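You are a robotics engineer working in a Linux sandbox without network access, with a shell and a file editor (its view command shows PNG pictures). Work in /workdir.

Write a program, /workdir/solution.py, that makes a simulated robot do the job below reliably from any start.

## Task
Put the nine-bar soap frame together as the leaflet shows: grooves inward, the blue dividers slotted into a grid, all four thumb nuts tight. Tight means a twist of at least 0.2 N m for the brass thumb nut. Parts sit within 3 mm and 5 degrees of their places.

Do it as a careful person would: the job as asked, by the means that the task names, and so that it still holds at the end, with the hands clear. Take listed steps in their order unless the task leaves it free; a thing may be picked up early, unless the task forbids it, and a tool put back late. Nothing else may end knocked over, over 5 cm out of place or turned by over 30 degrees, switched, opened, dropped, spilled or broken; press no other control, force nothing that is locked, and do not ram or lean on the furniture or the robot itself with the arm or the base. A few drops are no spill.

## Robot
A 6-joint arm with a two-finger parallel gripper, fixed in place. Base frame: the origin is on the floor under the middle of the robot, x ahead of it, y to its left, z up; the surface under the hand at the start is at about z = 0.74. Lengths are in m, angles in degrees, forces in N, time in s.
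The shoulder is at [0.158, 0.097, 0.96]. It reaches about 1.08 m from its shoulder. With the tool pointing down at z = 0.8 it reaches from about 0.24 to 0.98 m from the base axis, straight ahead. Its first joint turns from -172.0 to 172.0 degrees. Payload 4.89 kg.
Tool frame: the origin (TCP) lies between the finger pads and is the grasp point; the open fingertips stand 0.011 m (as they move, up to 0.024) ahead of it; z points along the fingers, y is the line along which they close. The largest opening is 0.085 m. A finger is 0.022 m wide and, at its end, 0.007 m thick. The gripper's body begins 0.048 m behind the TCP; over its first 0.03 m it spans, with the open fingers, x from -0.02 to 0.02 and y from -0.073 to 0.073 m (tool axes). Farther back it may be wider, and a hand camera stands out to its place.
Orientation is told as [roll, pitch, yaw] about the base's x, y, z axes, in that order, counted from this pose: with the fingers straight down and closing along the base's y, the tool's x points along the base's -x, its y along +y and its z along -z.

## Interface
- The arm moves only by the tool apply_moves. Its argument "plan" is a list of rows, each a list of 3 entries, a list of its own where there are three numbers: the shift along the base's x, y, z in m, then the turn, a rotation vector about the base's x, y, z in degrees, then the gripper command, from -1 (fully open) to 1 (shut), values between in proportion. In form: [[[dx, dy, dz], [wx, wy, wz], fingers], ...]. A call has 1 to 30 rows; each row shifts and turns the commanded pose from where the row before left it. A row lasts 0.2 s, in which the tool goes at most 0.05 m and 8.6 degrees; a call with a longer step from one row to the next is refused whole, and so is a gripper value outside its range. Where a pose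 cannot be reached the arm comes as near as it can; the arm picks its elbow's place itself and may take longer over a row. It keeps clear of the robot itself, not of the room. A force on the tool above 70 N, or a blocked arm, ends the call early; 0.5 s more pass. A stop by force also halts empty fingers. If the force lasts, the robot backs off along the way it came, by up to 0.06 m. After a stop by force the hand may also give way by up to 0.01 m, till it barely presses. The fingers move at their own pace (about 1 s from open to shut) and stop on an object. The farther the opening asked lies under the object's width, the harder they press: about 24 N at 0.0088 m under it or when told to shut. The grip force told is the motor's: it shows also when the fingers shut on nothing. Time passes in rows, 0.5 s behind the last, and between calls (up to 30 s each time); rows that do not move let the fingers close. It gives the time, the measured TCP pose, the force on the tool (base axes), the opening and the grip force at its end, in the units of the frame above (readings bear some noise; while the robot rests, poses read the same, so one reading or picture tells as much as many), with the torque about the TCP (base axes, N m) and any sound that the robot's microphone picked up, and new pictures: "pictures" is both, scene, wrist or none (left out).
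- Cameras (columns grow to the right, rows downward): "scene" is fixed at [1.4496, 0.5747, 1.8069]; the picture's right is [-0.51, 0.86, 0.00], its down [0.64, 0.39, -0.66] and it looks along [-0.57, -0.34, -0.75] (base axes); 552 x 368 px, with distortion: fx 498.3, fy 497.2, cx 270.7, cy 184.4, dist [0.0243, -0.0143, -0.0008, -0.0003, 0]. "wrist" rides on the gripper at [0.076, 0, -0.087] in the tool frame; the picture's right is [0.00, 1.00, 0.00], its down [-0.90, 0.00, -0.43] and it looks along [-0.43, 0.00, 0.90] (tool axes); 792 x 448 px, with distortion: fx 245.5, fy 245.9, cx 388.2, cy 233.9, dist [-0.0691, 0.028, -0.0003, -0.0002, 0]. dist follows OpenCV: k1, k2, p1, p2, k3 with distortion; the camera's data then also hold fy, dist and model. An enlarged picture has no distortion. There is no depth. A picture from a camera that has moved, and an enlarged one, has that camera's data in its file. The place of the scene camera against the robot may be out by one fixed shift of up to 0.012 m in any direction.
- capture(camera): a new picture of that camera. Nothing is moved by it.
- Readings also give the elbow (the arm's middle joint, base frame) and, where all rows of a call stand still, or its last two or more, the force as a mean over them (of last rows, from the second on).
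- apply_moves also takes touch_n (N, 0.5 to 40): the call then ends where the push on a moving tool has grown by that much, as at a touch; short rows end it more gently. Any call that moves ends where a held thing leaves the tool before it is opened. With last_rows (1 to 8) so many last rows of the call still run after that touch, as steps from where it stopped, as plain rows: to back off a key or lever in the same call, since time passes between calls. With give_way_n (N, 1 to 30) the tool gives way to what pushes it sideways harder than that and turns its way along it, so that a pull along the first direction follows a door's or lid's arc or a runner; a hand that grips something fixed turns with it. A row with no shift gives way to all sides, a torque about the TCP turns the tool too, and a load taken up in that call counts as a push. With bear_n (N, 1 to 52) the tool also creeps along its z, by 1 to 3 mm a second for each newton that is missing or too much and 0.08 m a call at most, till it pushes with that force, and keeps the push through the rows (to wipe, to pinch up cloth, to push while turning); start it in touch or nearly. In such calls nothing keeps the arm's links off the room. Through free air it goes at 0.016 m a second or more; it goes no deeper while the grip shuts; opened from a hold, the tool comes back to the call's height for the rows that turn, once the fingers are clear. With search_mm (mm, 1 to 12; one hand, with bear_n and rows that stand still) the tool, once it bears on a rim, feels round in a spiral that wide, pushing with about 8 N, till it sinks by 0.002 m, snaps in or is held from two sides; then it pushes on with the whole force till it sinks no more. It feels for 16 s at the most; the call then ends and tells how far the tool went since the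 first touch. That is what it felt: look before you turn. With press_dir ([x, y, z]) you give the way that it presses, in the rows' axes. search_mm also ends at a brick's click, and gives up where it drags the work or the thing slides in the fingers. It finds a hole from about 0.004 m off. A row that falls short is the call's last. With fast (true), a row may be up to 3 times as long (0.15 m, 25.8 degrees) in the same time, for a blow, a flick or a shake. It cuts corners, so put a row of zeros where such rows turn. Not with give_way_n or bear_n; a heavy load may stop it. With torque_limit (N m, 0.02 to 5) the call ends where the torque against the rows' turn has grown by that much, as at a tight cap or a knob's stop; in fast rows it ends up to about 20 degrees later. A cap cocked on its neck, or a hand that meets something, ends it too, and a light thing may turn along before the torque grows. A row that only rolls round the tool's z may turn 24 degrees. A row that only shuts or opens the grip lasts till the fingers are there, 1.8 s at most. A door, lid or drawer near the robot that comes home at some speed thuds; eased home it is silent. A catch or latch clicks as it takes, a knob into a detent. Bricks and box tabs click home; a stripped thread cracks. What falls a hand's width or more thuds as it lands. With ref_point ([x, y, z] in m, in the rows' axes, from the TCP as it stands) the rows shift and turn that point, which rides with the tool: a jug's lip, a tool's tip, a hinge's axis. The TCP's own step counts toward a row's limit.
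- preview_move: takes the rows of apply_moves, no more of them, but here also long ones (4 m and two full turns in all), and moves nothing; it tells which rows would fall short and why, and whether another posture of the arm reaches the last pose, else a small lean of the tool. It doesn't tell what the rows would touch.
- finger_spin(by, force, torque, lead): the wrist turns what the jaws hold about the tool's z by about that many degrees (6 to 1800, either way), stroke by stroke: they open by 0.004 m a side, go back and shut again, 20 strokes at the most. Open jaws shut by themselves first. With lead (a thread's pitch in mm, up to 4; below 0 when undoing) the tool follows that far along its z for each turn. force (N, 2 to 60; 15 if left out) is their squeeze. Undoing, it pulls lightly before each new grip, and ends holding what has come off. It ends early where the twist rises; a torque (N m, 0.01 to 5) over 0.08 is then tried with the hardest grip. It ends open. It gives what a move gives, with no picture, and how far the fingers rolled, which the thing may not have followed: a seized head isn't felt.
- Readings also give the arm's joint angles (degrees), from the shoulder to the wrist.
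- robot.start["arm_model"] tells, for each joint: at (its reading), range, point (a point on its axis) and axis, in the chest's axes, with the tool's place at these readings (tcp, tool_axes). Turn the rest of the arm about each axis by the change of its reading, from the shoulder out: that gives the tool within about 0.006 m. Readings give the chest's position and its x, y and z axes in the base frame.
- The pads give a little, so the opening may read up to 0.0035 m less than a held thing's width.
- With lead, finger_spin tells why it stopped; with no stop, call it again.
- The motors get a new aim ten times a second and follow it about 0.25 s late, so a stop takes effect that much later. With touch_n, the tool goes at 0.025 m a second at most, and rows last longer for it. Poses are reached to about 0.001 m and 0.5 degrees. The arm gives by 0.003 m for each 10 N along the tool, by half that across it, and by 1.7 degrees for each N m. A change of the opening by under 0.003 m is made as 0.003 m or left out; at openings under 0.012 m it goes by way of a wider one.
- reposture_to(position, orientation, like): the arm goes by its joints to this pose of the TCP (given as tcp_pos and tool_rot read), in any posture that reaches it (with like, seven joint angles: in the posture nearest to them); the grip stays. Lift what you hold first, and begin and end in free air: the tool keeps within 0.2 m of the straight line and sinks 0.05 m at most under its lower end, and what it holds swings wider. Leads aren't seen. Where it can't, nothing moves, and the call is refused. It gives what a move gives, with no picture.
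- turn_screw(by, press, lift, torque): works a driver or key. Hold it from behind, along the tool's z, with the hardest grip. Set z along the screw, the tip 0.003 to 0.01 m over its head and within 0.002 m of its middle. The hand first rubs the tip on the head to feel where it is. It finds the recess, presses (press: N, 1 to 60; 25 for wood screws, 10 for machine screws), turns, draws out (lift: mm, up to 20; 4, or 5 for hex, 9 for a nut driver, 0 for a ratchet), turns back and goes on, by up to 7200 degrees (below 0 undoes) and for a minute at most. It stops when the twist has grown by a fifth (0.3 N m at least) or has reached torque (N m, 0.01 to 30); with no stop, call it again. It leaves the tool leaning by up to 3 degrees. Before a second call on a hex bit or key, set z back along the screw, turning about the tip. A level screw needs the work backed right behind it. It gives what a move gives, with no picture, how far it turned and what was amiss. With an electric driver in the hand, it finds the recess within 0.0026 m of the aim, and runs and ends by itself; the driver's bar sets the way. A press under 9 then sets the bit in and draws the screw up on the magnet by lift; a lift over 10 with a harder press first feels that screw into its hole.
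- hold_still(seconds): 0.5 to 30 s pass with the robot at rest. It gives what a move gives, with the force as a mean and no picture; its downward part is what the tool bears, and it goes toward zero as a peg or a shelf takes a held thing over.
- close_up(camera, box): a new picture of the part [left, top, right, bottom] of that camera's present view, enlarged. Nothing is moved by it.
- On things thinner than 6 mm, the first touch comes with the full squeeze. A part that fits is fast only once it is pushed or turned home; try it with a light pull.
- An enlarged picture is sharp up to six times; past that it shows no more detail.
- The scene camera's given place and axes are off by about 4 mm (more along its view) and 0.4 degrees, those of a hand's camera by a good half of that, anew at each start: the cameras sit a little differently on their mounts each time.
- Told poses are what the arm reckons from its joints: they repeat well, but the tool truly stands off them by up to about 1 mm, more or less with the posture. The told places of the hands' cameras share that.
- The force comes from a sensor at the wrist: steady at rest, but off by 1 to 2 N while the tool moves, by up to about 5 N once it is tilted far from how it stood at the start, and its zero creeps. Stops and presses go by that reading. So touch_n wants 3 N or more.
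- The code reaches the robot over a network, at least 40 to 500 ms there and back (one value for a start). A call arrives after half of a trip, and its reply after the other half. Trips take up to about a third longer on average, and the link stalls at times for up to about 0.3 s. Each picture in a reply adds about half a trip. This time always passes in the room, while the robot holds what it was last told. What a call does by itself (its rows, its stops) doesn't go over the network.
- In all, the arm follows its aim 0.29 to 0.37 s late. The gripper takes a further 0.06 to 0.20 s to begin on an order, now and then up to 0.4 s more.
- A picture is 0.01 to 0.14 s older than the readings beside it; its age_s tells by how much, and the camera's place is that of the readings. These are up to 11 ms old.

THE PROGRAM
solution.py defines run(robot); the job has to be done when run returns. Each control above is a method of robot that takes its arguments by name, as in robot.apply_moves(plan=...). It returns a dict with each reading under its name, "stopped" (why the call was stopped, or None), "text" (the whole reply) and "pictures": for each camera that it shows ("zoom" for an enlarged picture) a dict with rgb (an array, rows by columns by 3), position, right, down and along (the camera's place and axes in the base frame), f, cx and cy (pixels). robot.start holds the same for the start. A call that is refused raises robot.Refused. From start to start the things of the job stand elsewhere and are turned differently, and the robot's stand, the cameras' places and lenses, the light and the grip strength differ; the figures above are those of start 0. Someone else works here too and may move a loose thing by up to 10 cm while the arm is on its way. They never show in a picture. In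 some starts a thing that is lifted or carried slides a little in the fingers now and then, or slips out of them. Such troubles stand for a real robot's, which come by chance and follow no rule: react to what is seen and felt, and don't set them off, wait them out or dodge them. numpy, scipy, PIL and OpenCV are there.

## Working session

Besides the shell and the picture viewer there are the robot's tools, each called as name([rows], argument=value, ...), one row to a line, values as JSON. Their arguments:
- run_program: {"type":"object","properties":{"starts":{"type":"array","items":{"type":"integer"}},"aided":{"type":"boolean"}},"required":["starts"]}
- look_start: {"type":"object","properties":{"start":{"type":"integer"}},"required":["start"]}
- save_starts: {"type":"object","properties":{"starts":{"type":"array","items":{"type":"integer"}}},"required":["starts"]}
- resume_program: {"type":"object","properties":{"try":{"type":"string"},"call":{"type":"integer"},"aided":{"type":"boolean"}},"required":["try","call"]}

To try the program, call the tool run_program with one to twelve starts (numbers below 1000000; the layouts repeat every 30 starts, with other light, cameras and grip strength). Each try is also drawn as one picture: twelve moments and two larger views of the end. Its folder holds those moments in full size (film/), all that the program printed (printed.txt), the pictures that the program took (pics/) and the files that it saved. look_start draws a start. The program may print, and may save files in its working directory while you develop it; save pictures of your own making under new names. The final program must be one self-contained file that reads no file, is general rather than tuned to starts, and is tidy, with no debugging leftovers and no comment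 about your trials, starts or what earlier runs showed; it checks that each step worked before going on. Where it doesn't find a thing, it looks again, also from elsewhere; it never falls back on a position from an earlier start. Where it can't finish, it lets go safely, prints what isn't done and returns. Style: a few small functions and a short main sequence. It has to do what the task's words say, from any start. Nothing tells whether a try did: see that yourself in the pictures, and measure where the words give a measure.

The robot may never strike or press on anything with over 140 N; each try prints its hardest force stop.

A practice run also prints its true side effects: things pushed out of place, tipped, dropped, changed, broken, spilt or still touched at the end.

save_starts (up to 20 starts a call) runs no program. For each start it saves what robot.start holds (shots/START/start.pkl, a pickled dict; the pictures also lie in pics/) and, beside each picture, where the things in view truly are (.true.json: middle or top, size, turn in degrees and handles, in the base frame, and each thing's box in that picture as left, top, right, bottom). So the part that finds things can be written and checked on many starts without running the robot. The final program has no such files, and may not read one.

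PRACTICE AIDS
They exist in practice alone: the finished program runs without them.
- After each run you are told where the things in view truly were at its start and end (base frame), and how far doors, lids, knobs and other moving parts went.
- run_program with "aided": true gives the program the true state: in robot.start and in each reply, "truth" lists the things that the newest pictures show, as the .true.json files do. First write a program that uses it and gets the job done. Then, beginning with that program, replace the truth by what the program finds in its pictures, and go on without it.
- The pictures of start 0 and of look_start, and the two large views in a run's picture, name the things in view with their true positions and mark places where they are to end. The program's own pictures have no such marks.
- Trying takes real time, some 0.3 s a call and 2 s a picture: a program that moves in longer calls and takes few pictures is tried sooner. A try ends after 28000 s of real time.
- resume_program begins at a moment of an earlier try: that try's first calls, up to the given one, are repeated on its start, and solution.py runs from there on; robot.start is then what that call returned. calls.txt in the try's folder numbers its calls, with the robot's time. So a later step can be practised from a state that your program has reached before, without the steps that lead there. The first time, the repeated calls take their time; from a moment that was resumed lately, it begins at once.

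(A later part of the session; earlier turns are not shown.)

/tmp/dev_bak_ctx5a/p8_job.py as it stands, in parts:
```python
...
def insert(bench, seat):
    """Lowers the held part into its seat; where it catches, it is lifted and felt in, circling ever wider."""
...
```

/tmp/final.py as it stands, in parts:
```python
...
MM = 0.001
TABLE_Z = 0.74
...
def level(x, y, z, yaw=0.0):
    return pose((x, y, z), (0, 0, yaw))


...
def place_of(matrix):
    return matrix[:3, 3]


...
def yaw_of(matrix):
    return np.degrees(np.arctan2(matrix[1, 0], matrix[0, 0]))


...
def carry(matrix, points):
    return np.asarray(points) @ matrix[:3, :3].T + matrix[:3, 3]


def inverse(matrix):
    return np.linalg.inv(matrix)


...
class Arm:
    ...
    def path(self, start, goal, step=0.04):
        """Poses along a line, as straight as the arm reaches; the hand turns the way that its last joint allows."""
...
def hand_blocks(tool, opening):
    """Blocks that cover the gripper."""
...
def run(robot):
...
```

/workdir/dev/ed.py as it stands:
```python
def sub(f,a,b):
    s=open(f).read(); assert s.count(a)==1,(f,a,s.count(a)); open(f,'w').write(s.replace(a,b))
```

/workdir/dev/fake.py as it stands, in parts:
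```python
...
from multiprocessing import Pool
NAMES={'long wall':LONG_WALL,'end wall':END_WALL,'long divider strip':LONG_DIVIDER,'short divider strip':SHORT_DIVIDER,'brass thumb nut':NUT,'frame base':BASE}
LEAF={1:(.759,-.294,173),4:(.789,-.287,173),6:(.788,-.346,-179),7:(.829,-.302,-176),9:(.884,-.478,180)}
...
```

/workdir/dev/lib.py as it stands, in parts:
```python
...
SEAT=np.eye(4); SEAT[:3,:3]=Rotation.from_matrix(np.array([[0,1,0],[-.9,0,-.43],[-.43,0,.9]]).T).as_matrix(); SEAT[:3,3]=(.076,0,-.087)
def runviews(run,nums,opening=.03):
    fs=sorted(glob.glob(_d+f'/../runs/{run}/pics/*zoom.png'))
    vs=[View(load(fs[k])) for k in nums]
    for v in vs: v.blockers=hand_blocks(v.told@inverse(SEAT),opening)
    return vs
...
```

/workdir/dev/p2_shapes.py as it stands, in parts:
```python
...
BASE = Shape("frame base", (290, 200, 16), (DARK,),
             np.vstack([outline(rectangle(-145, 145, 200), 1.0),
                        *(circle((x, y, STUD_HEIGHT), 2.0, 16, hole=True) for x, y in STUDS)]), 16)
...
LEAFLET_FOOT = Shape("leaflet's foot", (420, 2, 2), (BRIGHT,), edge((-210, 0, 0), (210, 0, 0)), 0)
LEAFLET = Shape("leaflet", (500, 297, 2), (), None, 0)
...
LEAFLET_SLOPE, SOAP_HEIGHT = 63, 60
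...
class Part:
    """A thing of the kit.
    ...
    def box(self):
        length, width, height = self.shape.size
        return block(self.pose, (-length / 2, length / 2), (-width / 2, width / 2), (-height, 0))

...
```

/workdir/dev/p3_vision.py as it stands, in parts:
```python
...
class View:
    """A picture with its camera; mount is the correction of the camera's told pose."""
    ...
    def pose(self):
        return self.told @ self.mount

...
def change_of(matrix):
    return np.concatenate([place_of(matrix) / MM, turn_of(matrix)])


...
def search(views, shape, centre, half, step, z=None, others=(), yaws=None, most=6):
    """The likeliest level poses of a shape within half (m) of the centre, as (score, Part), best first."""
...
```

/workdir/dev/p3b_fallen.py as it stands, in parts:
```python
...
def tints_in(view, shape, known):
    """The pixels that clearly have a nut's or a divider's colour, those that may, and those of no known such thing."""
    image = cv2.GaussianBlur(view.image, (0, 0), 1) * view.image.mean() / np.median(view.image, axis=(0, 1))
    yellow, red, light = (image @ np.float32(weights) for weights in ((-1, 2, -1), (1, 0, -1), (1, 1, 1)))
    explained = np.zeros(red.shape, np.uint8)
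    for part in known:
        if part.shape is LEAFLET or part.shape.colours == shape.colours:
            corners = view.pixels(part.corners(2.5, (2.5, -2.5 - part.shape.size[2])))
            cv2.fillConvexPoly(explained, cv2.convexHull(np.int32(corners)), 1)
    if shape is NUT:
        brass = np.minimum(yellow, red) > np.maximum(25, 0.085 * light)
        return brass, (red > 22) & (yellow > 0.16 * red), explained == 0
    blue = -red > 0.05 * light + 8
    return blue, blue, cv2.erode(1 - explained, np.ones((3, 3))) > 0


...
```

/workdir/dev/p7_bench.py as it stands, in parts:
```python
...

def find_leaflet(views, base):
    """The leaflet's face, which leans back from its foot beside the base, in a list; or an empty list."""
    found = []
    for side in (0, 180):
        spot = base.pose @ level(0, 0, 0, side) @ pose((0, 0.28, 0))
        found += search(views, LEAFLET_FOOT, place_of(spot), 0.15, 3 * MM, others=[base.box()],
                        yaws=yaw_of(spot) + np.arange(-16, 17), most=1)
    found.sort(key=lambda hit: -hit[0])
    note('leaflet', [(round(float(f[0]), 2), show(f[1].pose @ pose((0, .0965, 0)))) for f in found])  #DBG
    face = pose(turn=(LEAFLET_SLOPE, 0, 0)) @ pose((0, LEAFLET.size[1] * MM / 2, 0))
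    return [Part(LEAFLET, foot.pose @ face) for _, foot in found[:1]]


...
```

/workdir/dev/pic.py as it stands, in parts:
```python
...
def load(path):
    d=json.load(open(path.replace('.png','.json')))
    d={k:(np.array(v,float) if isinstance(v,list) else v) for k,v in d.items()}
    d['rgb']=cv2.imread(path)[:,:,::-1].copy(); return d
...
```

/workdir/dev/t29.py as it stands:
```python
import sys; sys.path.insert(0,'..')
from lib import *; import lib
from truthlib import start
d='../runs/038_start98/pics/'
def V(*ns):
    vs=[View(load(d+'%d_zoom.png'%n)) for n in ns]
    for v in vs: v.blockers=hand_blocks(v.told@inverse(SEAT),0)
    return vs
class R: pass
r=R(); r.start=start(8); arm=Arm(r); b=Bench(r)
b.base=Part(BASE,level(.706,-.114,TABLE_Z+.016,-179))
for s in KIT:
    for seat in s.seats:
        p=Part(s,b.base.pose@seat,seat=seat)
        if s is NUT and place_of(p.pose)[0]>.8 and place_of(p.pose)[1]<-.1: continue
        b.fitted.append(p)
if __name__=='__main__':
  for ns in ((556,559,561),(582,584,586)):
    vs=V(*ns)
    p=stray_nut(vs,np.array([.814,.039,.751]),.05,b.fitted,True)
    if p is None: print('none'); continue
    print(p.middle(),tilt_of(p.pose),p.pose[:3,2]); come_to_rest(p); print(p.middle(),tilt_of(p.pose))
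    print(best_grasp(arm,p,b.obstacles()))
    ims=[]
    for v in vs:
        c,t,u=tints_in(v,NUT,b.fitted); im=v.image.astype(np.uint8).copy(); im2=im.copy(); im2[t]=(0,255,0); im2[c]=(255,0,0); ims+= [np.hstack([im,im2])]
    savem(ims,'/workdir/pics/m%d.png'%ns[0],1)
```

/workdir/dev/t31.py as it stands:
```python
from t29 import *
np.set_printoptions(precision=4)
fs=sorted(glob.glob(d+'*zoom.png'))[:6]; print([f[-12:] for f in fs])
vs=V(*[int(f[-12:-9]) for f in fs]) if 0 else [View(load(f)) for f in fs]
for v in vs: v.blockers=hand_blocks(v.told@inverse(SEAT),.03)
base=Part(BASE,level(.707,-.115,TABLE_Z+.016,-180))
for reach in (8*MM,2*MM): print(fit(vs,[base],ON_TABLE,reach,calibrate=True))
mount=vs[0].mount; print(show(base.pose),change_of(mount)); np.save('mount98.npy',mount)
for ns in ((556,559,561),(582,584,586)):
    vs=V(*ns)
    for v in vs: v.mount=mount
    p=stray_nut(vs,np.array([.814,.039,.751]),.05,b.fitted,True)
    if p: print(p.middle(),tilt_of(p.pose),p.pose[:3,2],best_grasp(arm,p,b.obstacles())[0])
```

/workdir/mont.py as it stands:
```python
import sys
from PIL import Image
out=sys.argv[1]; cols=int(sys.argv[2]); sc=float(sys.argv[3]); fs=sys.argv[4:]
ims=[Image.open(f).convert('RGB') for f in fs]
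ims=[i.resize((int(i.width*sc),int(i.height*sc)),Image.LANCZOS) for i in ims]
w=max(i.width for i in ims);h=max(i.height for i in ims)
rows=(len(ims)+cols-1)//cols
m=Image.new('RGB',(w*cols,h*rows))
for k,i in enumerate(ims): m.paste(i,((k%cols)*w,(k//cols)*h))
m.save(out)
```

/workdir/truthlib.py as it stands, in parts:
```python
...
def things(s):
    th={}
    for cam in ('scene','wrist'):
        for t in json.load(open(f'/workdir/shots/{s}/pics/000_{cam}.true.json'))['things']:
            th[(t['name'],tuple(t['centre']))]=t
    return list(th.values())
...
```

View /workdir/pics/m.png

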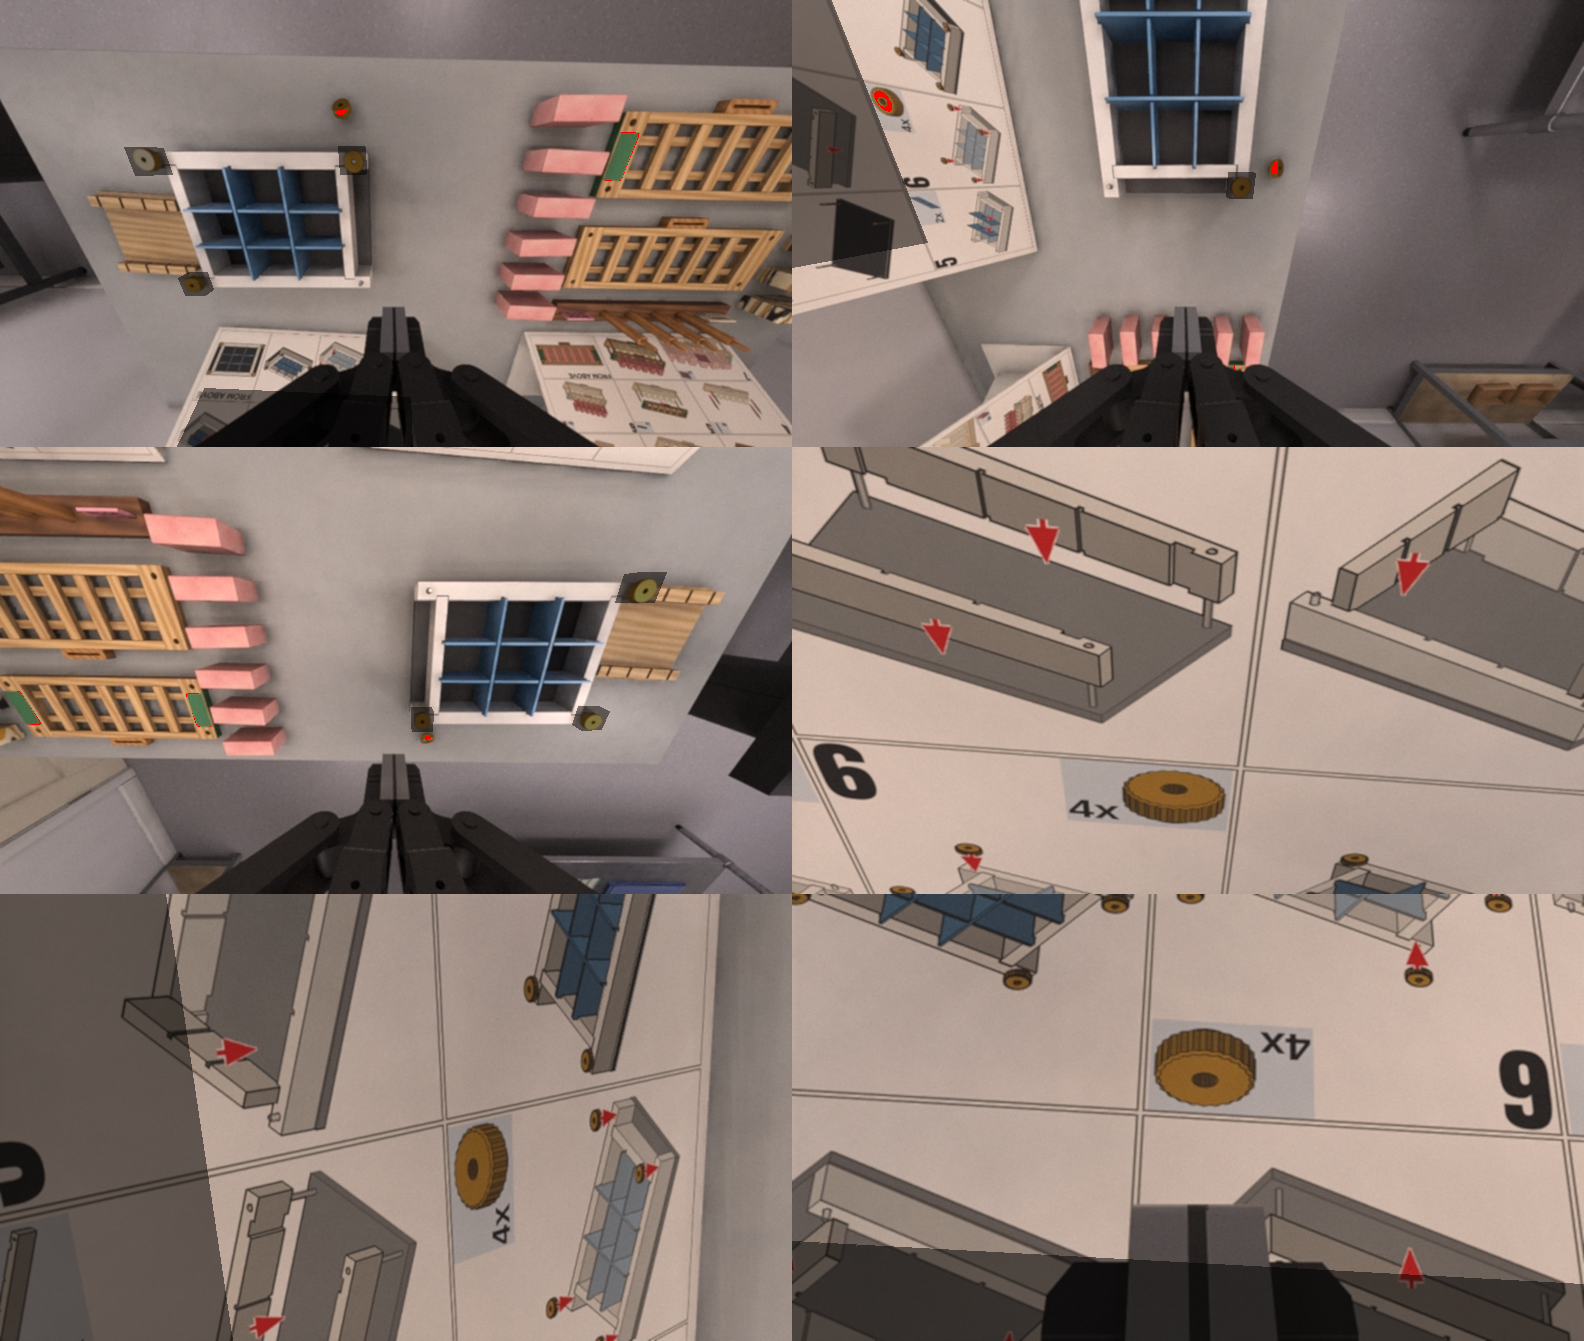

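```bash
cd /workdir/dev; sed -n 130,227p p3_vision.py; cat ../truthlib.py; cat > t33.py <<'E'
import sys; sys.path.insert(0,'..')
from lib import *; import lib, pickle
from truthlib import things
from multiprocessing import Pool
LEAF={1:(.759,-.294,173),4:(.789,-.287,173),6:(.788,-.346,-179),7:(.829,-.302,-176),9:(.884,-.478,180),8:(.74,-.445,177),10:(.912,.521,-47),12:(.694,-.294,-178),13:(.664,-.367,-178),15:(.871,-.348,-176)}
def truth(k):
    th=things(k%30); L=[(*t['centre'][:2],t['yaw']) for t in th if t['name']=='leaflet'] or ([LEAF[k%30]] if k%30 in LEAF else [])
    b=[t for t in th if t['name']=='frame base'][0]
    return Part(BASE,level(*b['centre'][:2],TABLE_Z+.016,b['yaw'])),(L[0] if L else None)
def survey(run):
    fs=sorted(glob.glob(run+'/pics/*zoom.png'))[:3]; vs=[View(load(f)) for f in fs]
    for v in vs: v.blockers=hand_blocks(v.told@inverse(SEAT),.03)
    return vs
def job(run):
    k=int(run.split('start')[1]); base,L=truth(k); out=[]; lib.note=lambda *a:out.append(a[1])
    leaf=lib.find_leaflet(survey(run),base)
    if L is None: return run[-12:]+' no truth '+str(out)
    T=level(*L[:2],TABLE_Z,L[2]); foot=leaf[0].pose@inverse(pose(turn=(LEAFLET_SLOPE,0,0))@pose((0,LEAFLET.size[1]*MM/2,0)))
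    e=change_of(inverse(T)@foot@pose((0,.0965,0)))[[0,1,5]]
    return '%s rel %s err %s %s %s'%(run[-12:],np.round(change_of(inverse(base.pose)@T@pose((0,-.0965,0)))[[0,1,5]]),np.round(e),[o[0] for o in out[0]],'BAD'*bool(abs(e[1])>12 or abs(e[0])>60))
RUNS=[r for p in ('029','031','034','036','038') for r in sorted(glob.glob('../runs/%s_*'%p))]
if __name__=='__main__':
    for o in Pool(2).imap(job,RUNS): print(o,flush=True)
E
python3 t33.py
```

```text
    """Moves the parts, as one rigid body, onto their edges in the views.

    spread tells how far (mm and degrees, about these axes or else the first part's) they may lie from their
    present pose. With calibrate the camera's mount is fitted too. Returns how well they match in the end.
    """
    start = axes = parts[0].pose if about is None else about
    mount = views[0].mount
    prior = 1 / np.concatenate([spread, [3, 3, 3, 0.4, 0.4, 0.4] if calibrate else [1e-4] * 6]) ** 2
    for now in np.geomspace(reach, 0.5 * MM, 6)[[0, 0, 1, 2, 3, 4, 5]]:
        normal = np.diag(prior)
        pull = -prior * np.concatenate([change_of(inverse(start) @ axes),
                                        change_of(inverse(mount) @ views[0].mount)])
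        for part, (misfit, weight, sharpness, of_part, of_camera) in all_equations(views, parts, others, now):
            slopes = np.hstack([of_part @ adjoint(inverse(part.pose) @ axes), of_camera])
            normal += slopes.T @ (slopes * (weight * sharpness)[:, None])
            pull += slopes.T @ (misfit * weight * sharpness)
        change = np.linalg.solve(normal, pull)
        motion = axes @ nudge(change[:6]) @ inverse(axes)
        axes = motion @ axes
        for part in parts:
            part.pose = motion @ part.pose
        for view in views if calibrate else ():
            view.mount = view.mount @ nudge(change[6:])
    return match_of(views, parts, others)


def adjoint(matrix):
    """Tells a nudge about one frame as a nudge about another; matrix is the first seen from the second."""
    rotation = matrix[:3, :3]
    lever = np.radians(np.cross(place_of(matrix) / MM, rotation.T).T)
    return np.block([[rotation, lever], [np.zeros((3, 3)), rotation]])


# ---------------------------------------------------------------- searching pictures for a part

def grid_about(centre, half, step, z):
    offsets = np.arange(-round(half / step), round(half / step) + 1) * step
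    xs, ys = np.meshgrid(centre[0] + offsets, centre[1] + offsets)
    return np.stack([xs, ys, np.full_like(xs, z)], axis=-1)


def from_above(view, points):
    """The view's colours at a grid of points."""
    pixels = view.pixels(points).astype(np.float32)
    shrink = np.linalg.norm(np.diff(pixels[len(pixels) // 2], axis=0), axis=1)[len(pixels) // 2]
    image = cv2.GaussianBlur(view.image, (0, 0), max(0.4 * shrink, 0.3))
    return cv2.remap(image, pixels[..., 0], pixels[..., 1], cv2.INTER_LINEAR)


def edge_field(views, colour, points, others):
    """For a level grid of points: the direction in which the colour falls there, up to length 1."""
    total, count = 0, 0
    for view in views:
        grey = cv2.GaussianBlur(from_above(view, points) @ np.float32(colour), (0, 0), 0.8)
        fall = -np.stack(np.gradient(grey)[::-1], axis=-1)
        shown = view.shows(points, others)[..., None]
        total = total + shown * fall / (np.linalg.norm(fall, axis=-1, keepdims=True) + 4)
        count = count + shown
    return np.float32(total / np.maximum(count, 1))


def edge_stencil(edges, yaw, step):
    """A two-channel kernel that averages an edge field along these edges, turned by yaw."""
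    edges, turn = edges[(edges[:, 2] == 0) & (edges[:, 11] == 1)], level(0, 0, 0, yaw)[:2, :2]
    spots, outward = edges[:, :2] @ turn.T / step, edges[:, 6:8] @ turn.T
    half = np.ceil(np.abs(spots).max(axis=0)).astype(int) + 1
    stencil = np.zeros((2 * half[1] + 1, 2 * half[0] + 1, 2), np.float32)
    low = np.floor(spots).astype(int)
    for corner in product((0, 1), repeat=2):
        share = np.prod(1 - np.abs(spots - low - corner), axis=1, keepdims=True)
        np.add.at(stencil, tuple((low + corner + half).T[::-1]), share * outward / len(edges))
    return stencil


def search(views, shape, centre, half, step, z=None, others=(), yaws=None, most=6):
    """The likeliest level poses of a shape within half (m) of the centre, as (score, Part), best first."""
    z = TABLE_Z + shape.rest * MM if z is None else z
    radius = shape.size[0] * MM / 2
    points = grid_about(centre, half + radius, step, z)
    field = edge_field(views, shape.colours[0], points, others)
    if yaws is None:
        yaws = [0.0] if shape is NUT else np.arange(0, 180, np.degrees(1.5 * step / radius))
    best, best_yaw = np.full(points.shape[:2], -1.0), np.zeros(points.shape[:2])
    for yaw in yaws:
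        stencil = edge_stencil(shape.edges, yaw, step)
        score = sum(cv2.filter2D(field[..., k], -1, stencil[..., k], borderType=cv2.BORDER_CONSTANT) for k in (0, 1))
        best_yaw[score > best] = yaw
        best = np.maximum(best, score)
    best[np.abs(points[..., :2] - centre[:2]).max(axis=-1) > half] = -1
    found = []
    while len(found) < most and best.max() > 0:
        spot = np.unravel_index(best.argmax(), best.shape)
        part = Part(shape, level(*points[spot], best_yaw[spot]))
        found.append((best[spot], part))
        best[part.box().distance(points) < 12 * MM] = -1
    return found


import json,pickle,numpy as np
def things(s):
    th={}
    for cam in ('scene','wrist'):
        for t in json.load(open(f'/workdir/shots/{s}/pics/000_{cam}.true.json'))['things']:
            th[(t['name'],tuple(t['centre']))]=t
    return list(th.values())
def start(s): return pickle.load(open(f'/workdir/shots/{s}/start.pkl','rb'))
/029_start43 rel [ 29. 268.   2.] err [43.  2. -0.] [0.74, 0.36] 
/029_start44 no truth [[(0.76, '[ 685.41 -243.65  740.  ] yaw -170.00 rp [0. 0.]'), (0.35, '[684.11 323.4  740.  ] yaw -7.00 rp [0. 0.]')]]
/029_start45 rel [-73. 259.   2.] err [4. 5. 0.] [0.82, 0.34] 
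/029_start48 no truth [[(0.75, '[356.58 959.95 740.  ] yaw 1.00 rp [0. 0.]'), (0.35, '[519.97 379.5  740.  ] yaw 170.00 rp [0. 0.]')]]
/029_start50 no truth [[(0.73, '[ 785.15 -429.92  740.  ] yaw 177.00 rp [0. 0.]'), (0.48, '[651.85 147.92 740.  ] yaw -3.00 rp [0. 0.]')]]
/029_start52 no truth [[(0.75, '[ 736.05 -398.37  740.  ] yaw -177.00 rp [0. 0.]'), (0.38, '[568.76 170.78 740.  ] yaw -7.00 rp [0. 0.]')]]
/029_start53 no truth [[(0.76, '[ 657.59 -367.13  740.  ] yaw 175.00 rp [0. 0.]'), (0.39, '[548.63 250.44 740.  ] yaw 2.00 rp [0. 0.]')]]
/029_start54 no truth [[(0.76, '[ 685.56 -341.29  740.  ] yaw -174.00 rp [0. 0.]'), (0.48, '[648.63 192.63 740.  ] yaw -9.00 rp [0. 0.]')]]
/029_start55 no truth [[(0.84, '[ 769.2  -316.44  740.  ] yaw 179.00 rp [0. 0.]'), (0.44, '[705.54 243.52 740.  ] yaw -8.00 rp [0. 0.]')]]
/029_start56 no truth [[(0.69, '[ 711.29 -360.06  740.  ] yaw 178.00 rp [0. 0.]'), (0.33, '[593.78 214.18 740.  ] yaw -8.00 rp [0. 0.]')]]
/029_start57 rel [ 54. 245.   2.] err [-10.   4.   0.] [0.84, 0.36] 
/029_start59 rel [ 61. 252.   3.] err [-5.  2.  0.] [0.77, 0.31] 
/031_start60 rel [ 32. 216.   4.] err [7. 6. 0.] [0.78, 0.51] 
/031_start61 rel [ 18. 221.  -8.] err [4. 5. 0.] [0.82, 0.5] 
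/031_start62 rel [ 11. 206.   4.] err [-2.  2. -0.] [0.86, 0.4] 
/031_start63 rel [-47. 270.  -4.] err [ 5.  2. -0.] [0.79, 0.44] 
/031_start64 rel [-11. 238.  -7.] err [-15.   1.   1.] [0.75, 0.47] 
/031_start65 rel [ 55. 201.  -1.] err [-3.  2. -0.] [0.79, 0.3] 
/031_start66 rel [ 31. 251.  -4.] err [-4. -0. -1.] [0.75, 0.4] 
/031_start67 rel [ 45. 258.  -7.] err [-9.  2.  0.] [0.82, 0.5] 
/031_start68 rel [-38. 234.  -3.] err [1. 5. 2.] [0.62, 0.3] 
/031_start69 rel [-32. 274.  -0.] err [-4.  5.  2.] [0.69, 0.32] 
/031_start70 rel [ -12. -250.  179.] err [-5.  2.  0.] [0.8, 0.65] 
/031_start71 no truth [[(0.79, '[ 745.57 -406.56  740.  ] yaw 172.00 rp [0. 0.]'), (0.36, '[680.76 179.78 740.  ] yaw -7.00 rp [0. 0.]')]]
/034_start66 rel [ 31. 251.  -4.] err [-1. -1. -1.] [0.76, 0.41] 
/034_start72 rel [ 39. 232.   1.] err [ 1.  2. -1.] [0.68, 0.36] 
/034_start73 rel [ 29. 268.   2.] err [ 4.  3. -2.] [0.77, 0.36] 
/034_start74 no truth [[(0.76, '[ 679.41 -246.65  740.  ] yaw -170.00 rp [0. 0.]'), (0.33, '[822.25 319.93 740.  ] yaw 9.00 rp [0. 0.]')]]
/034_start75 rel [-73. 259.   2.] err [19.  7.  0.] [0.79, 0.33] 
/034_start76 no truth [[(0.85, '[ 661.67 -742.91  740.  ] yaw -139.00 rp [0. 0.]'), (0.65, '[ 381.07 -278.21  740.  ] yaw 42.00 rp [0. 0.]')]]
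/034_start77 no truth [[(0.83, '[868.23 573.08 740.  ] yaw -43.00 rp [0. 0.]'), (0.66, '[461.01 188.68 740.  ] yaw 133.00 rp [0. 0.]')]]
/034_start78 no truth [[(0.76, '[356.58 962.95 740.  ] yaw 1.00 rp [0. 0.]'), (0.35, '[519.97 379.5  740.  ] yaw 170.00 rp [0. 0.]')]]
/034_start79 no truth [[(0.77, '[846.02 591.91 740.  ] yaw -40.00 rp [0. 0.]'), (0.55, '[483.59 156.98 740.  ] yaw 134.00 rp [0. 0.]')]]
/034_start80 no truth [[(0.72, '[ 774.83 -429.99  740.  ] yaw 178.00 rp [0. 0.]'), (0.48, '[658.56 147.33 740.  ] yaw -7.00 rp [0. 0.]')]]
/034_start81 no truth [[(0.78, '[ 703.16 -792.34  740.  ] yaw -133.00 rp [0. 0.]'), (0.62, '[ 297.7  -411.41  740.  ] yaw 36.00 rp [0. 0.]')]]
/034_start82 no truth [[(0.71, '[ 719.37 -404.44  740.  ] yaw -178.00 rp [0. 0.]'), (0.35, '[558.43 170.56 740.  ] yaw -8.00 rp [0. 0.]')]]
/036_start77 no truth [[(0.83, '[868.23 573.08 740.  ] yaw -43.00 rp [0. 0.]'), (0.66, '[461.01 188.68 740.  ] yaw 133.00 rp [0. 0.]')]]
/036_start83 no truth [[(0.87, '[ 656.27 -367.26  740.  ] yaw 176.00 rp [0. 0.]'), (0.44, '[640.76 228.03 740.  ] yaw -10.00 rp [0. 0.]')]]
/036_start84 no truth [[(0.81, '[ 678.23 -341.1   740.  ] yaw -173.00 rp [0. 0.]'), (0.54, '[654.63 192.63 740.  ] yaw -9.00 rp [0. 0.]')]]
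/036_start85 no truth [[(0.75, '[ 775.2  -319.44  740.  ] yaw 179.00 rp [0. 0.]'), (0.46, '[733.87 243.74 740.  ] yaw -7.00 rp [0. 0.]')]]
/036_start86 no truth [[(0.79, '[ 708.29 -354.06  740.  ] yaw 178.00 rp [0. 0.]'), (0.38, '[607.11 214.4  740.  ] yaw -7.00 rp [0. 0.]')]]
/036_start87 rel [ 54. 245.   2.] err [5. 6. 0.] [0.86, 0.34] 
/036_start88 no truth [[(0.83, '[856.51 433.95 740.  ] yaw -39.00 rp [0. 0.]'), (0.62, '[454.8   57.01 740.  ] yaw 134.00 rp [0. 0.]')]]
/036_start89 rel [ 61. 252.   3.] err [-8. 11.  0.] [0.76, 0.29] 
/036_start90 rel [ 32. 216.   4.] err [4. 3. 0.] [0.82, 0.49] 
/036_start91 rel [ 18. 221.  -8.] err [-6.  4.  1.] [0.85, 0.49] 
/036_start92 rel [ 11. 206.   4.] err [ 8.  5. -0.] [0.87, 0.4] 
/036_start93 rel [-47. 270.  -4.] err [10. 11. -0.] [0.83, 0.4] 
038_start100 rel [ -12. -250.  179.] err [-42. 209.   0.] [0.78, 0.62] BAD
038_start101 no truth [[(0.83, '[ 740.9  -406.31  740.  ] yaw 171.00 rp [0. 0.]'), (0.41, '[682.43 179.56 740.  ] yaw -8.00 rp [0. 0.]')]]
038_start102 rel [ 39. 232.   1.] err [ 5.  8. -2.] [0.74, 0.32] 
038_start103 rel [ 29. 268.   2.] err [43.  8. -0.] [0.73, 0.35] 
038_start104 no truth [[(0.79, '[ 691.41 -249.65  740.  ] yaw -170.00 rp [0. 0.]'), (0.36, '[813.25 319.93 740.  ] yaw 9.00 rp [0. 0.]')]]
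038_start105 rel [-73. 259.   2.] err [8. 4. 1.] [0.74, 0.34] 
/038_start94 rel [-11. 238.  -7.] err [-8.  2.  2.] [0.69, 0.41] 
/038_start95 rel [ 55. 201.  -1.] err [-8.  5.  1.] [0.79, 0.34] 
/038_start96 rel [ 31. 251.  -4.] err [-1.  8. -1.] [0.81, 0.38] 
/038_start97 rel [ 45. 258.  -7.] err [6. 7. 0.] [0.82, 0.48] 
/038_start98 rel [-38. 234.  -3.] err [ 16. 194.   0.] [0.54, 0.31] BAD
/038_start99 rel [-32. 274.  -0.] err [-82.   9.   0.] [0.67, 0.29] BAD
```

```bash
cd /workdir/dev; cat > t34.py <<'E'
from t33 import *
def job(run):
    k=int(run.split('start')[1]); base,L=truth(k); views=survey(run); out=''
    for side in (0,180):
        B=base.pose@level(0,0,0,side); spot=B@pose((0,.28,0))
        f=search(views,LEAFLET_FOOT,place_of(spot),0.15,3*MM,others=[base.box()],yaws=yaw_of(spot)+np.arange(-16,17),most=4)
        out+=' | '+' '.join('%.2f@%d,%d'%(s,*carry(inverse(B),place_of(p.pose))[:2]/MM) for s,p in f)
    return run[-12:]+out
if __name__=='__main__':
    for o in Pool(2).imap(job,RUNS[12:]): print(o,flush=True)
E
python3 t34.py | cut -c5-; python3 ../mont.py /workdir/pics/m.png 3 0.6 $(ls ../runs/038_start98/pics/*zoom.png | head -3) $(ls ../runs/038_start100/pics/*zoom.png | head -3)
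```

```text
_start60 | 0.78@39,221 0.61@0,412 0.51@52,315 0.48@154,137 | 0.51@-138,122 0.35@-52,133 0.34@-139,137 0.33@-13,129
_start61 | 0.82@23,225 0.59@44,408 0.50@51,312 0.41@138,127 | 0.50@-146,132 0.43@-38,130 0.37@-2,139 0.32@39,135
_start62 | 0.86@9,208 0.59@-15,394 0.50@48,304 0.44@144,148 | 0.40@-131,129 0.30@-128,144 0.30@-35,130 0.29@117,130
_start63 | 0.79@-42,271 0.57@83,160 0.47@141,130 0.41@-15,370 | 0.44@-116,135 0.41@-41,145 0.35@-125,150 0.34@-89,175
_start64 | 0.75@-24,241 0.62@30,424 0.49@9,328 0.47@101,241 | 0.47@-140,130 0.35@-125,153 0.33@108,130 0.32@-98,181
_start65 | 0.79@52,202 0.60@-16,384 0.46@56,289 0.36@-141,127 | 0.30@59,131 0.28@-4,174 0.24@-24,132 0.24@-135,127
_start66 | 0.75@24,250 0.46@56,344 0.41@133,117 0.39@39,357 | 0.40@133,117 0.35@-38,150 0.33@-68,189 0.31@-78,175
_start67 | 0.82@35,260 0.50@23,275 0.46@65,114 0.42@44,366 | 0.50@115,104 0.41@51,120 0.32@-10,132 0.31@-101,195
_start68 | 0.62@-33,238 0.54@3,427 0.45@0,328 0.39@147,174 | 0.30@-6,130 0.26@-69,130 0.21@-80,145 0.21@57,157
_start69 | 0.69@-33,280 0.52@77,268 0.45@-17,376 0.41@59,259 | 0.32@54,130 0.29@-9,169 0.28@24,139 0.27@-71,133
_start70 | 0.65@-7,103 0.52@-43,117 0.30@57,124 0.23@-13,88 | 0.80@6,252 0.72@1,453 0.59@34,104 0.46@77,347
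_start71 | 0.79@-33,265 0.43@138,163 0.43@0,358 0.40@144,130 | 0.36@-57,130 0.27@-48,142 0.25@113,130 0.24@0,184
_start66 | 0.76@27,250 0.46@59,344 0.41@133,117 0.39@39,357 | 0.41@133,117 0.35@-38,150 0.33@-68,189 0.31@-78,175
_start72 | 0.68@38,234 0.61@-18,424 0.46@57,323 0.44@144,136 | 0.36@-140,132 0.32@-77,137 0.30@120,127 0.30@-131,162
_start73 | 0.77@30,271 0.44@51,370 0.40@-51,145 0.39@-132,286 | 0.36@-143,141 0.34@-2,169 0.29@-44,136 0.28@0,142
_start74 | 0.76@79,242 0.59@-1,427 0.53@-47,168 0.52@-65,238 | 0.33@114,123 0.32@-46,135 0.29@-130,136 0.28@-84,167
_start75 | 0.79@-54,266 0.46@141,124 0.42@-44,206 0.42@-56,369 | 0.33@0,132 0.32@-65,132 0.32@23,174 0.29@-55,143
_start76 | 0.85@80,235 0.59@38,103 0.58@56,427 0.50@10,121 | 0.65@19,104 0.51@-49,122 0.32@54,125 0.29@-60,136
_start77 | 0.83@40,261 0.74@5,466 0.64@34,104 0.47@108,366 | 0.66@-30,105 0.44@38,117 0.38@-50,124 0.27@-46,137
_start78 | 0.76@-87,252 0.61@-69,170 0.51@121,181 0.50@8,169 | 0.35@-130,118 0.25@18,134 0.25@80,143 0.22@3,186
_start79 | 0.77@-72,267 0.74@-12,475 0.58@-31,103 0.45@-25,369 | 0.55@27,103 0.39@48,116 0.33@50,131 0.29@-59,165
_start80 | 0.72@-68,250 0.51@-40,267 0.47@-34,362 0.46@-95,113 | 0.48@-121,108 0.35@-60,124 0.31@14,130 0.30@-44,136
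_start81 | 0.78@-83,251 0.73@-46,465 0.63@47,104 0.51@64,118 | 0.62@-2,103 0.40@55,117 0.31@-35,124 0.26@-71,146
_start82 | 0.71@-24,253 0.50@6,358 0.40@101,187 0.39@-54,265 | 0.35@-147,130 0.30@-141,148 0.28@-72,133 0.25@135,130
_start77 | 0.83@40,261 0.74@5,466 0.64@34,104 0.47@108,366 | 0.66@-30,105 0.44@38,117 0.38@-50,124 0.27@-46,137
_start83 | 0.87@27,268 0.47@57,370 0.40@-42,160 0.36@-129,130 | 0.44@-65,136 0.39@-125,160 0.35@123,130 0.33@-2,148
_start84 | 0.81@67,218 0.63@-13,390 0.55@-100,122 0.48@85,310 | 0.54@-118,121 0.47@-34,127 0.32@-44,141 0.31@64,134
_start85 | 0.75@-3,241 0.47@18,333 0.37@140,427 0.36@144,127 | 0.46@-44,130 0.38@63,128 0.37@-59,146 0.29@42,141
_start86 | 0.79@43,244 0.44@45,340 0.44@55,129 0.43@73,255 | 0.38@-139,137 0.35@114,123 0.34@-114,150 0.32@-109,189
_start87 | 0.86@59,250 0.56@96,198 0.46@68,349 0.46@141,124 | 0.34@-53,131 0.28@138,125 0.26@42,131 0.25@-84,180
_start88 | 0.83@41,253 0.65@15,441 0.58@-12,103 0.51@124,360 | 0.62@-27,104 0.35@56,120 0.30@-56,131 0.27@-44,148
_start89 | 0.76@52,262 0.40@30,363 0.40@144,281 0.39@90,193 | 0.29@31,131 0.27@-55,125 0.26@-44,138 0.25@4,166
_start90 | 0.82@36,218 0.62@-60,400 0.51@37,309 0.44@154,137 | 0.49@-138,122 0.35@-7,141 0.34@-139,137 0.30@-1,129
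_start91 | 0.85@14,225 0.62@20,414 0.49@42,312 0.40@144,127 | 0.49@-107,131 0.41@0,129 0.38@9,144 0.33@39,138
_start92 | 0.87@18,211 0.60@-15,394 0.48@51,304 0.41@132,151 | 0.40@-137,129 0.30@-41,130 0.28@-65,148 0.28@120,130
_start93 | 0.83@-36,280 0.50@98,160 0.49@135,133 0.47@-62,295 | 0.40@-134,135 0.36@-23,130 0.36@-53,148 0.30@-86,175
start100 | 0.62@-11,103 0.53@-43,117 0.32@57,124 0.22@-13,88 | 0.78@-26,459 0.73@17,254 0.57@36,106 0.56@25,267
start101 | 0.83@-30,265 0.45@-18,361 0.42@147,160 0.39@147,175 | 0.41@-57,130 0.31@-48,142 0.28@-6,178 0.28@101,130
start102 | 0.74@41,240 0.62@-48,430 0.49@51,330 0.45@144,139 | 0.32@-83,143 0.32@-130,171 0.30@-92,131 0.29@96,128
start103 | 0.73@72,277 0.53@-45,286 0.48@51,379 0.39@-54,148 | 0.35@-5,169 0.34@-146,141 0.32@-35,157 0.28@3,139
start104 | 0.79@67,246 0.51@-47,171 0.51@-73,434 0.46@51,340 | 0.36@105,124 0.35@-58,138 0.34@-109,135 0.29@-86,170
start105 | 0.74@-63,264 0.45@126,125 0.43@-51,365 0.39@-59,204 | 0.34@17,174 0.34@-56,131 0.33@15,135 0.29@-94,166
_start94 | 0.69@-15,241 0.57@36,421 0.46@6,328 0.39@42,130 | 0.41@-146,130 0.31@120,130 0.30@-125,153 0.28@96,169
_start95 | 0.79@49,205 0.59@13,388 0.45@80,293 0.40@-138,127 | 0.34@71,131 0.27@-12,132 0.25@-145,172 0.25@-117,127
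_start96 | 0.81@28,259 0.50@133,117 0.49@55,359 0.45@44,273 | 0.38@130,118 0.35@-23,143 0.29@-83,184 0.28@-92,146
_start97 | 0.82@51,263 0.53@56,116 0.44@31,362 0.42@73,186 | 0.48@103,106 0.41@42,119 0.32@-19,131 0.31@-143,188
_start98 | 0.54@-11,427 0.54@-30,235 0.45@-9,247 0.42@0,328 | 0.31@-15,130 0.27@-77,130 0.22@-45,139 0.22@89,130
_start99 | 0.67@-113,283 0.48@-17,388 0.47@-30,298 0.43@104,268 | 0.29@-71,178 0.27@9,130 0.26@-83,166 0.25@-39,145
```

View /workdir/pics/m.png

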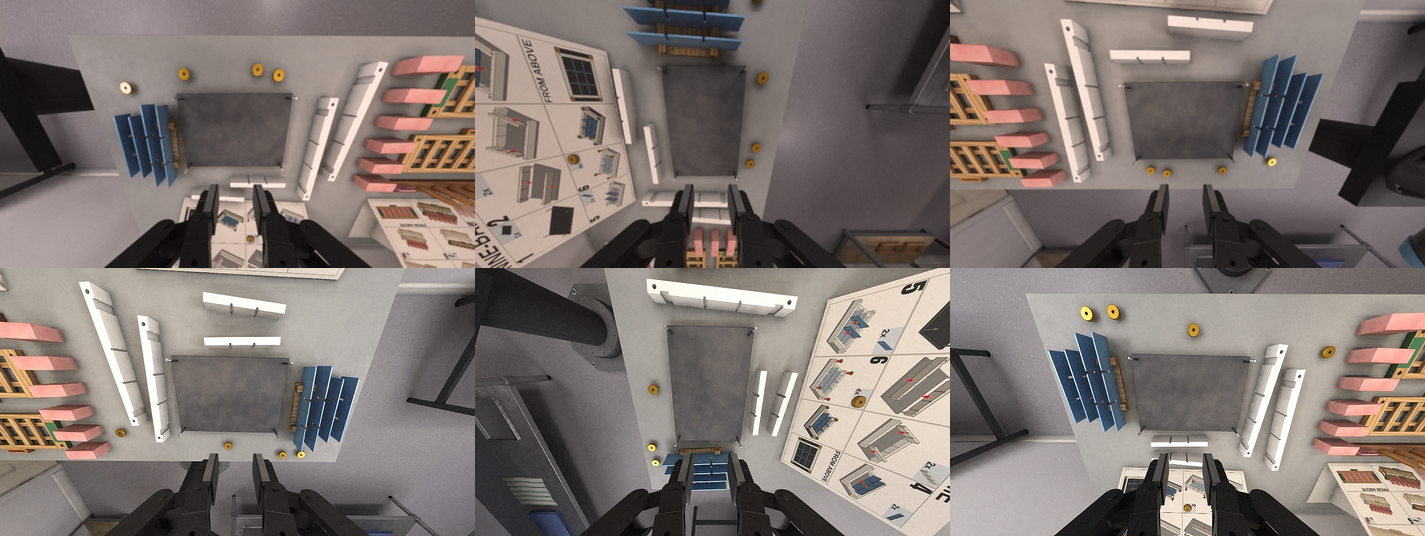

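```bash
cd /workdir/dev; (timeout 280 python3 t15.py nut > /tmp/before.txt 2>&1); python3 - <<'E'
from ed import sub
sub('p7_bench.py' if 'def find_leaflet' in open('p7_bench.py').read() else 'p4_arm.py','''pose((0, 0.28, 0))
        found += search(views, LEAFLET_FOOT, place_of(spot), 0.15, 3 * MM''','''pose((0, 0.24, 0))
        found += search(views, LEAFLET_FOOT, place_of(spot), 0.1, 3 * MM''')
sub('p3b_fallen.py','np.maximum(25, 0.085 * light)','np.maximum(14, 0.085 * light)')
E
(timeout 280 python3 t15.py nut > /tmp/after.txt 2>&1); wc -l /tmp/before.txt; diff <(sed 's/ [0-9]*s / /' /tmp/before.txt | cut -c1-100) <(sed 's/ [0-9]*s / /' /tmp/after.txt | cut -c1-100)
```

```text
21 /tmp/before.txt
1c1
< 0:3 thumb wide [ 0.  0. -3.] err [-0.1  0.   1.6]>[-0.1  0.   1.6] tilt 158/159 outline 32  | [0.68 
---
> 0:3 thumb wide [1. 2. 3.] err [-0.1  0.   1.6]>[-0.1  0.   1.6] tilt 158/159 outline 32  | [0.68 0.6
4,5c4,5
< 6:4 thumb wide [0. 1. 1.] err [ 0.5  1.  -0. ]>[0.5 1.  0. ] tilt 0/0 outline 24  | [1.   0.81] | ou
< 6:5 thumb wide [0. 0. 2.] err [0.2 0.3 0.3]>[0.2 0.3 0. ] tilt 0/0 outline 93  | [1.   0.81] | outli
---
> 6:4 thumb wide [0. 1. 0.] err [ 0.5  1.  -0. ]>[0.5 1.  0. ] tilt 0/0 outline 24 [-1.52  0.13 12.41 
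> 6:5 thumb wide [0. 0. 1.] err [0.2 0.3 0.3]>[0.2 0.3 0. ] tilt 0/0 outline 93  | [1.   0.82] | outli
14,15c14,15
< 18:2 thumb wide [1. 2. 0.] err [0.6 1.3 1.1]>[0.6 1.3 0. ] tilt 0/0 outline 22  | [1.   0.97] | outl
< 18:3 thumb wide [ 1.  2. -3.] err [0.8 1.5 2.2]>[0.8 1.5 0. ] tilt 180/180 outline 23  | [0.9  0.97]
---
> 18:2 thumb wide [1. 2. 0.] err [0.5 1.3 1.1]>[0.5 1.3 0. ] tilt 0/0 outline 22  | [1.   0.97] | outl
> 18:3 thumb wide [ 1.  2. -3.] err [0.8 1.5 2.3]>[0.8 1.5 0. ] tilt 180/180 outline 23  | [0.9  0.97]
```

```bash
cd /workdir/dev; python3 t31.py; python3 t33.py | grep -v "no truth" | awk '{print $1,$0}' | grep -o "start[0-9]* .*err.*" | sed 's/ .*err/ err/' | tr '\n' ';'
```

```text
['005_zoom.png', '007_zoom.png', '010_zoom.png', '013_zoom.png', '015_zoom.png', '018_zoom.png']
[0.9491 0.7027]
[0.9491 0.7027]
[ 706.46 -114.    756.  ] yaw -179.76 rp [-0.   -0.01] [-1.3299 -1.0149 -2.6454 -0.3539 -0.0496 -0.0113]
outline 20 [   0.7857    0.1818   13.7636   73.8534 -127.8905  -30.9738]
stray nut [0.6057 0.5519]
stray nut [0.5126 1.    ]
[0.8236 0.0307 0.7512] 37.364411400084734 [ 0.6005 -0.0879  0.7948] inf
outline 9 [   0.3289   -2.1741   10.065    -9.0259  -50.3348 -127.5026]
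stray nut [0.4894 0.5398]
stray nut [1.     0.5635]
[0.8142 0.0402 0.7518] 40.58251783049171 [-0.1423  0.6348  0.7595] 14.818735009575722
start43 err [32.  1. -1.] [0.73, 0.36] ;start45 err [2. 4. 0.] [0.81, 0.34] ;start57 err [-12.   3.   0.] [0.83, 0.35] ;start59 err [-8.  4.  0.] [0.76, 0.3] ;start60 err [-4.  5.  0.] [0.77, 0.35] ;start61 err [11.  5.  0.] [0.81, 0.37] ;start62 err [-8.  2. -0.] [0.86, 0.29] ;start63 err [ 8.  1. -0.] [0.8, 0.42] ;start64 err [-10.   1.  -0.] [0.73, 0.33] ;start65 err [-0.  1. -0.] [0.8, 0.28] ;start66 err [ 5.  1. -1.] [0.75, 0.35] ;start67 err [8. 3. 0.] [0.82, 0.34] ;start68 err [7. 4. 2.] [0.59, 0.28] ;start69 err [-1.  2.  0.] [0.69, 0.29] ;start70 err [-4.  3.  0.] [0.85, 0.65] ;start66 err [ 2.  2. -1.] [0.74, 0.35] ;start72 err [-2.  2. -1.] [0.68, 0.31] ;start73 err [26.  2. -1.] [0.78, 0.34] ;start75 err [5. 7. 0.] [0.79, 0.32] ;start87 err [0. 5. 0.] [0.86, 0.29] ;start89 err [-9. 13.  1.] [0.77, 0.29] BAD;start90 err [2. 2. 0.] [0.84, 0.35] ;start91 err [0. 4. 1.] [0.86, 0.39] ;start92 err [ 2.  4. -0.] [0.87, 0.3] ;start93 err [13. 10. -0.] [0.81, 0.37] ;start100 err [ 4.  5. -1.] [0.72, 0.61] ;start102 err [ 6.  7. -2.] [0.75, 0.31] ;start103 err [37.  7. -0.] [0.75, 0.35] ;start105 err [0. 4. 1.] [0.75, 0.35] ;start94 err [-5.  2.  2.] [0.68, 0.28] ;start95 err [1. 4. 1.] [0.8, 0.25] ;start96 err [ 7. 10. -0.] [0.8, 0.35] ;start97 err [2. 7. 0.] [0.82, 0.31] ;start98 err [0. 3. 1.] [0.54, 0.28] ;start99 err [5. 8. 0.] [0.65, 0.29] ;
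```

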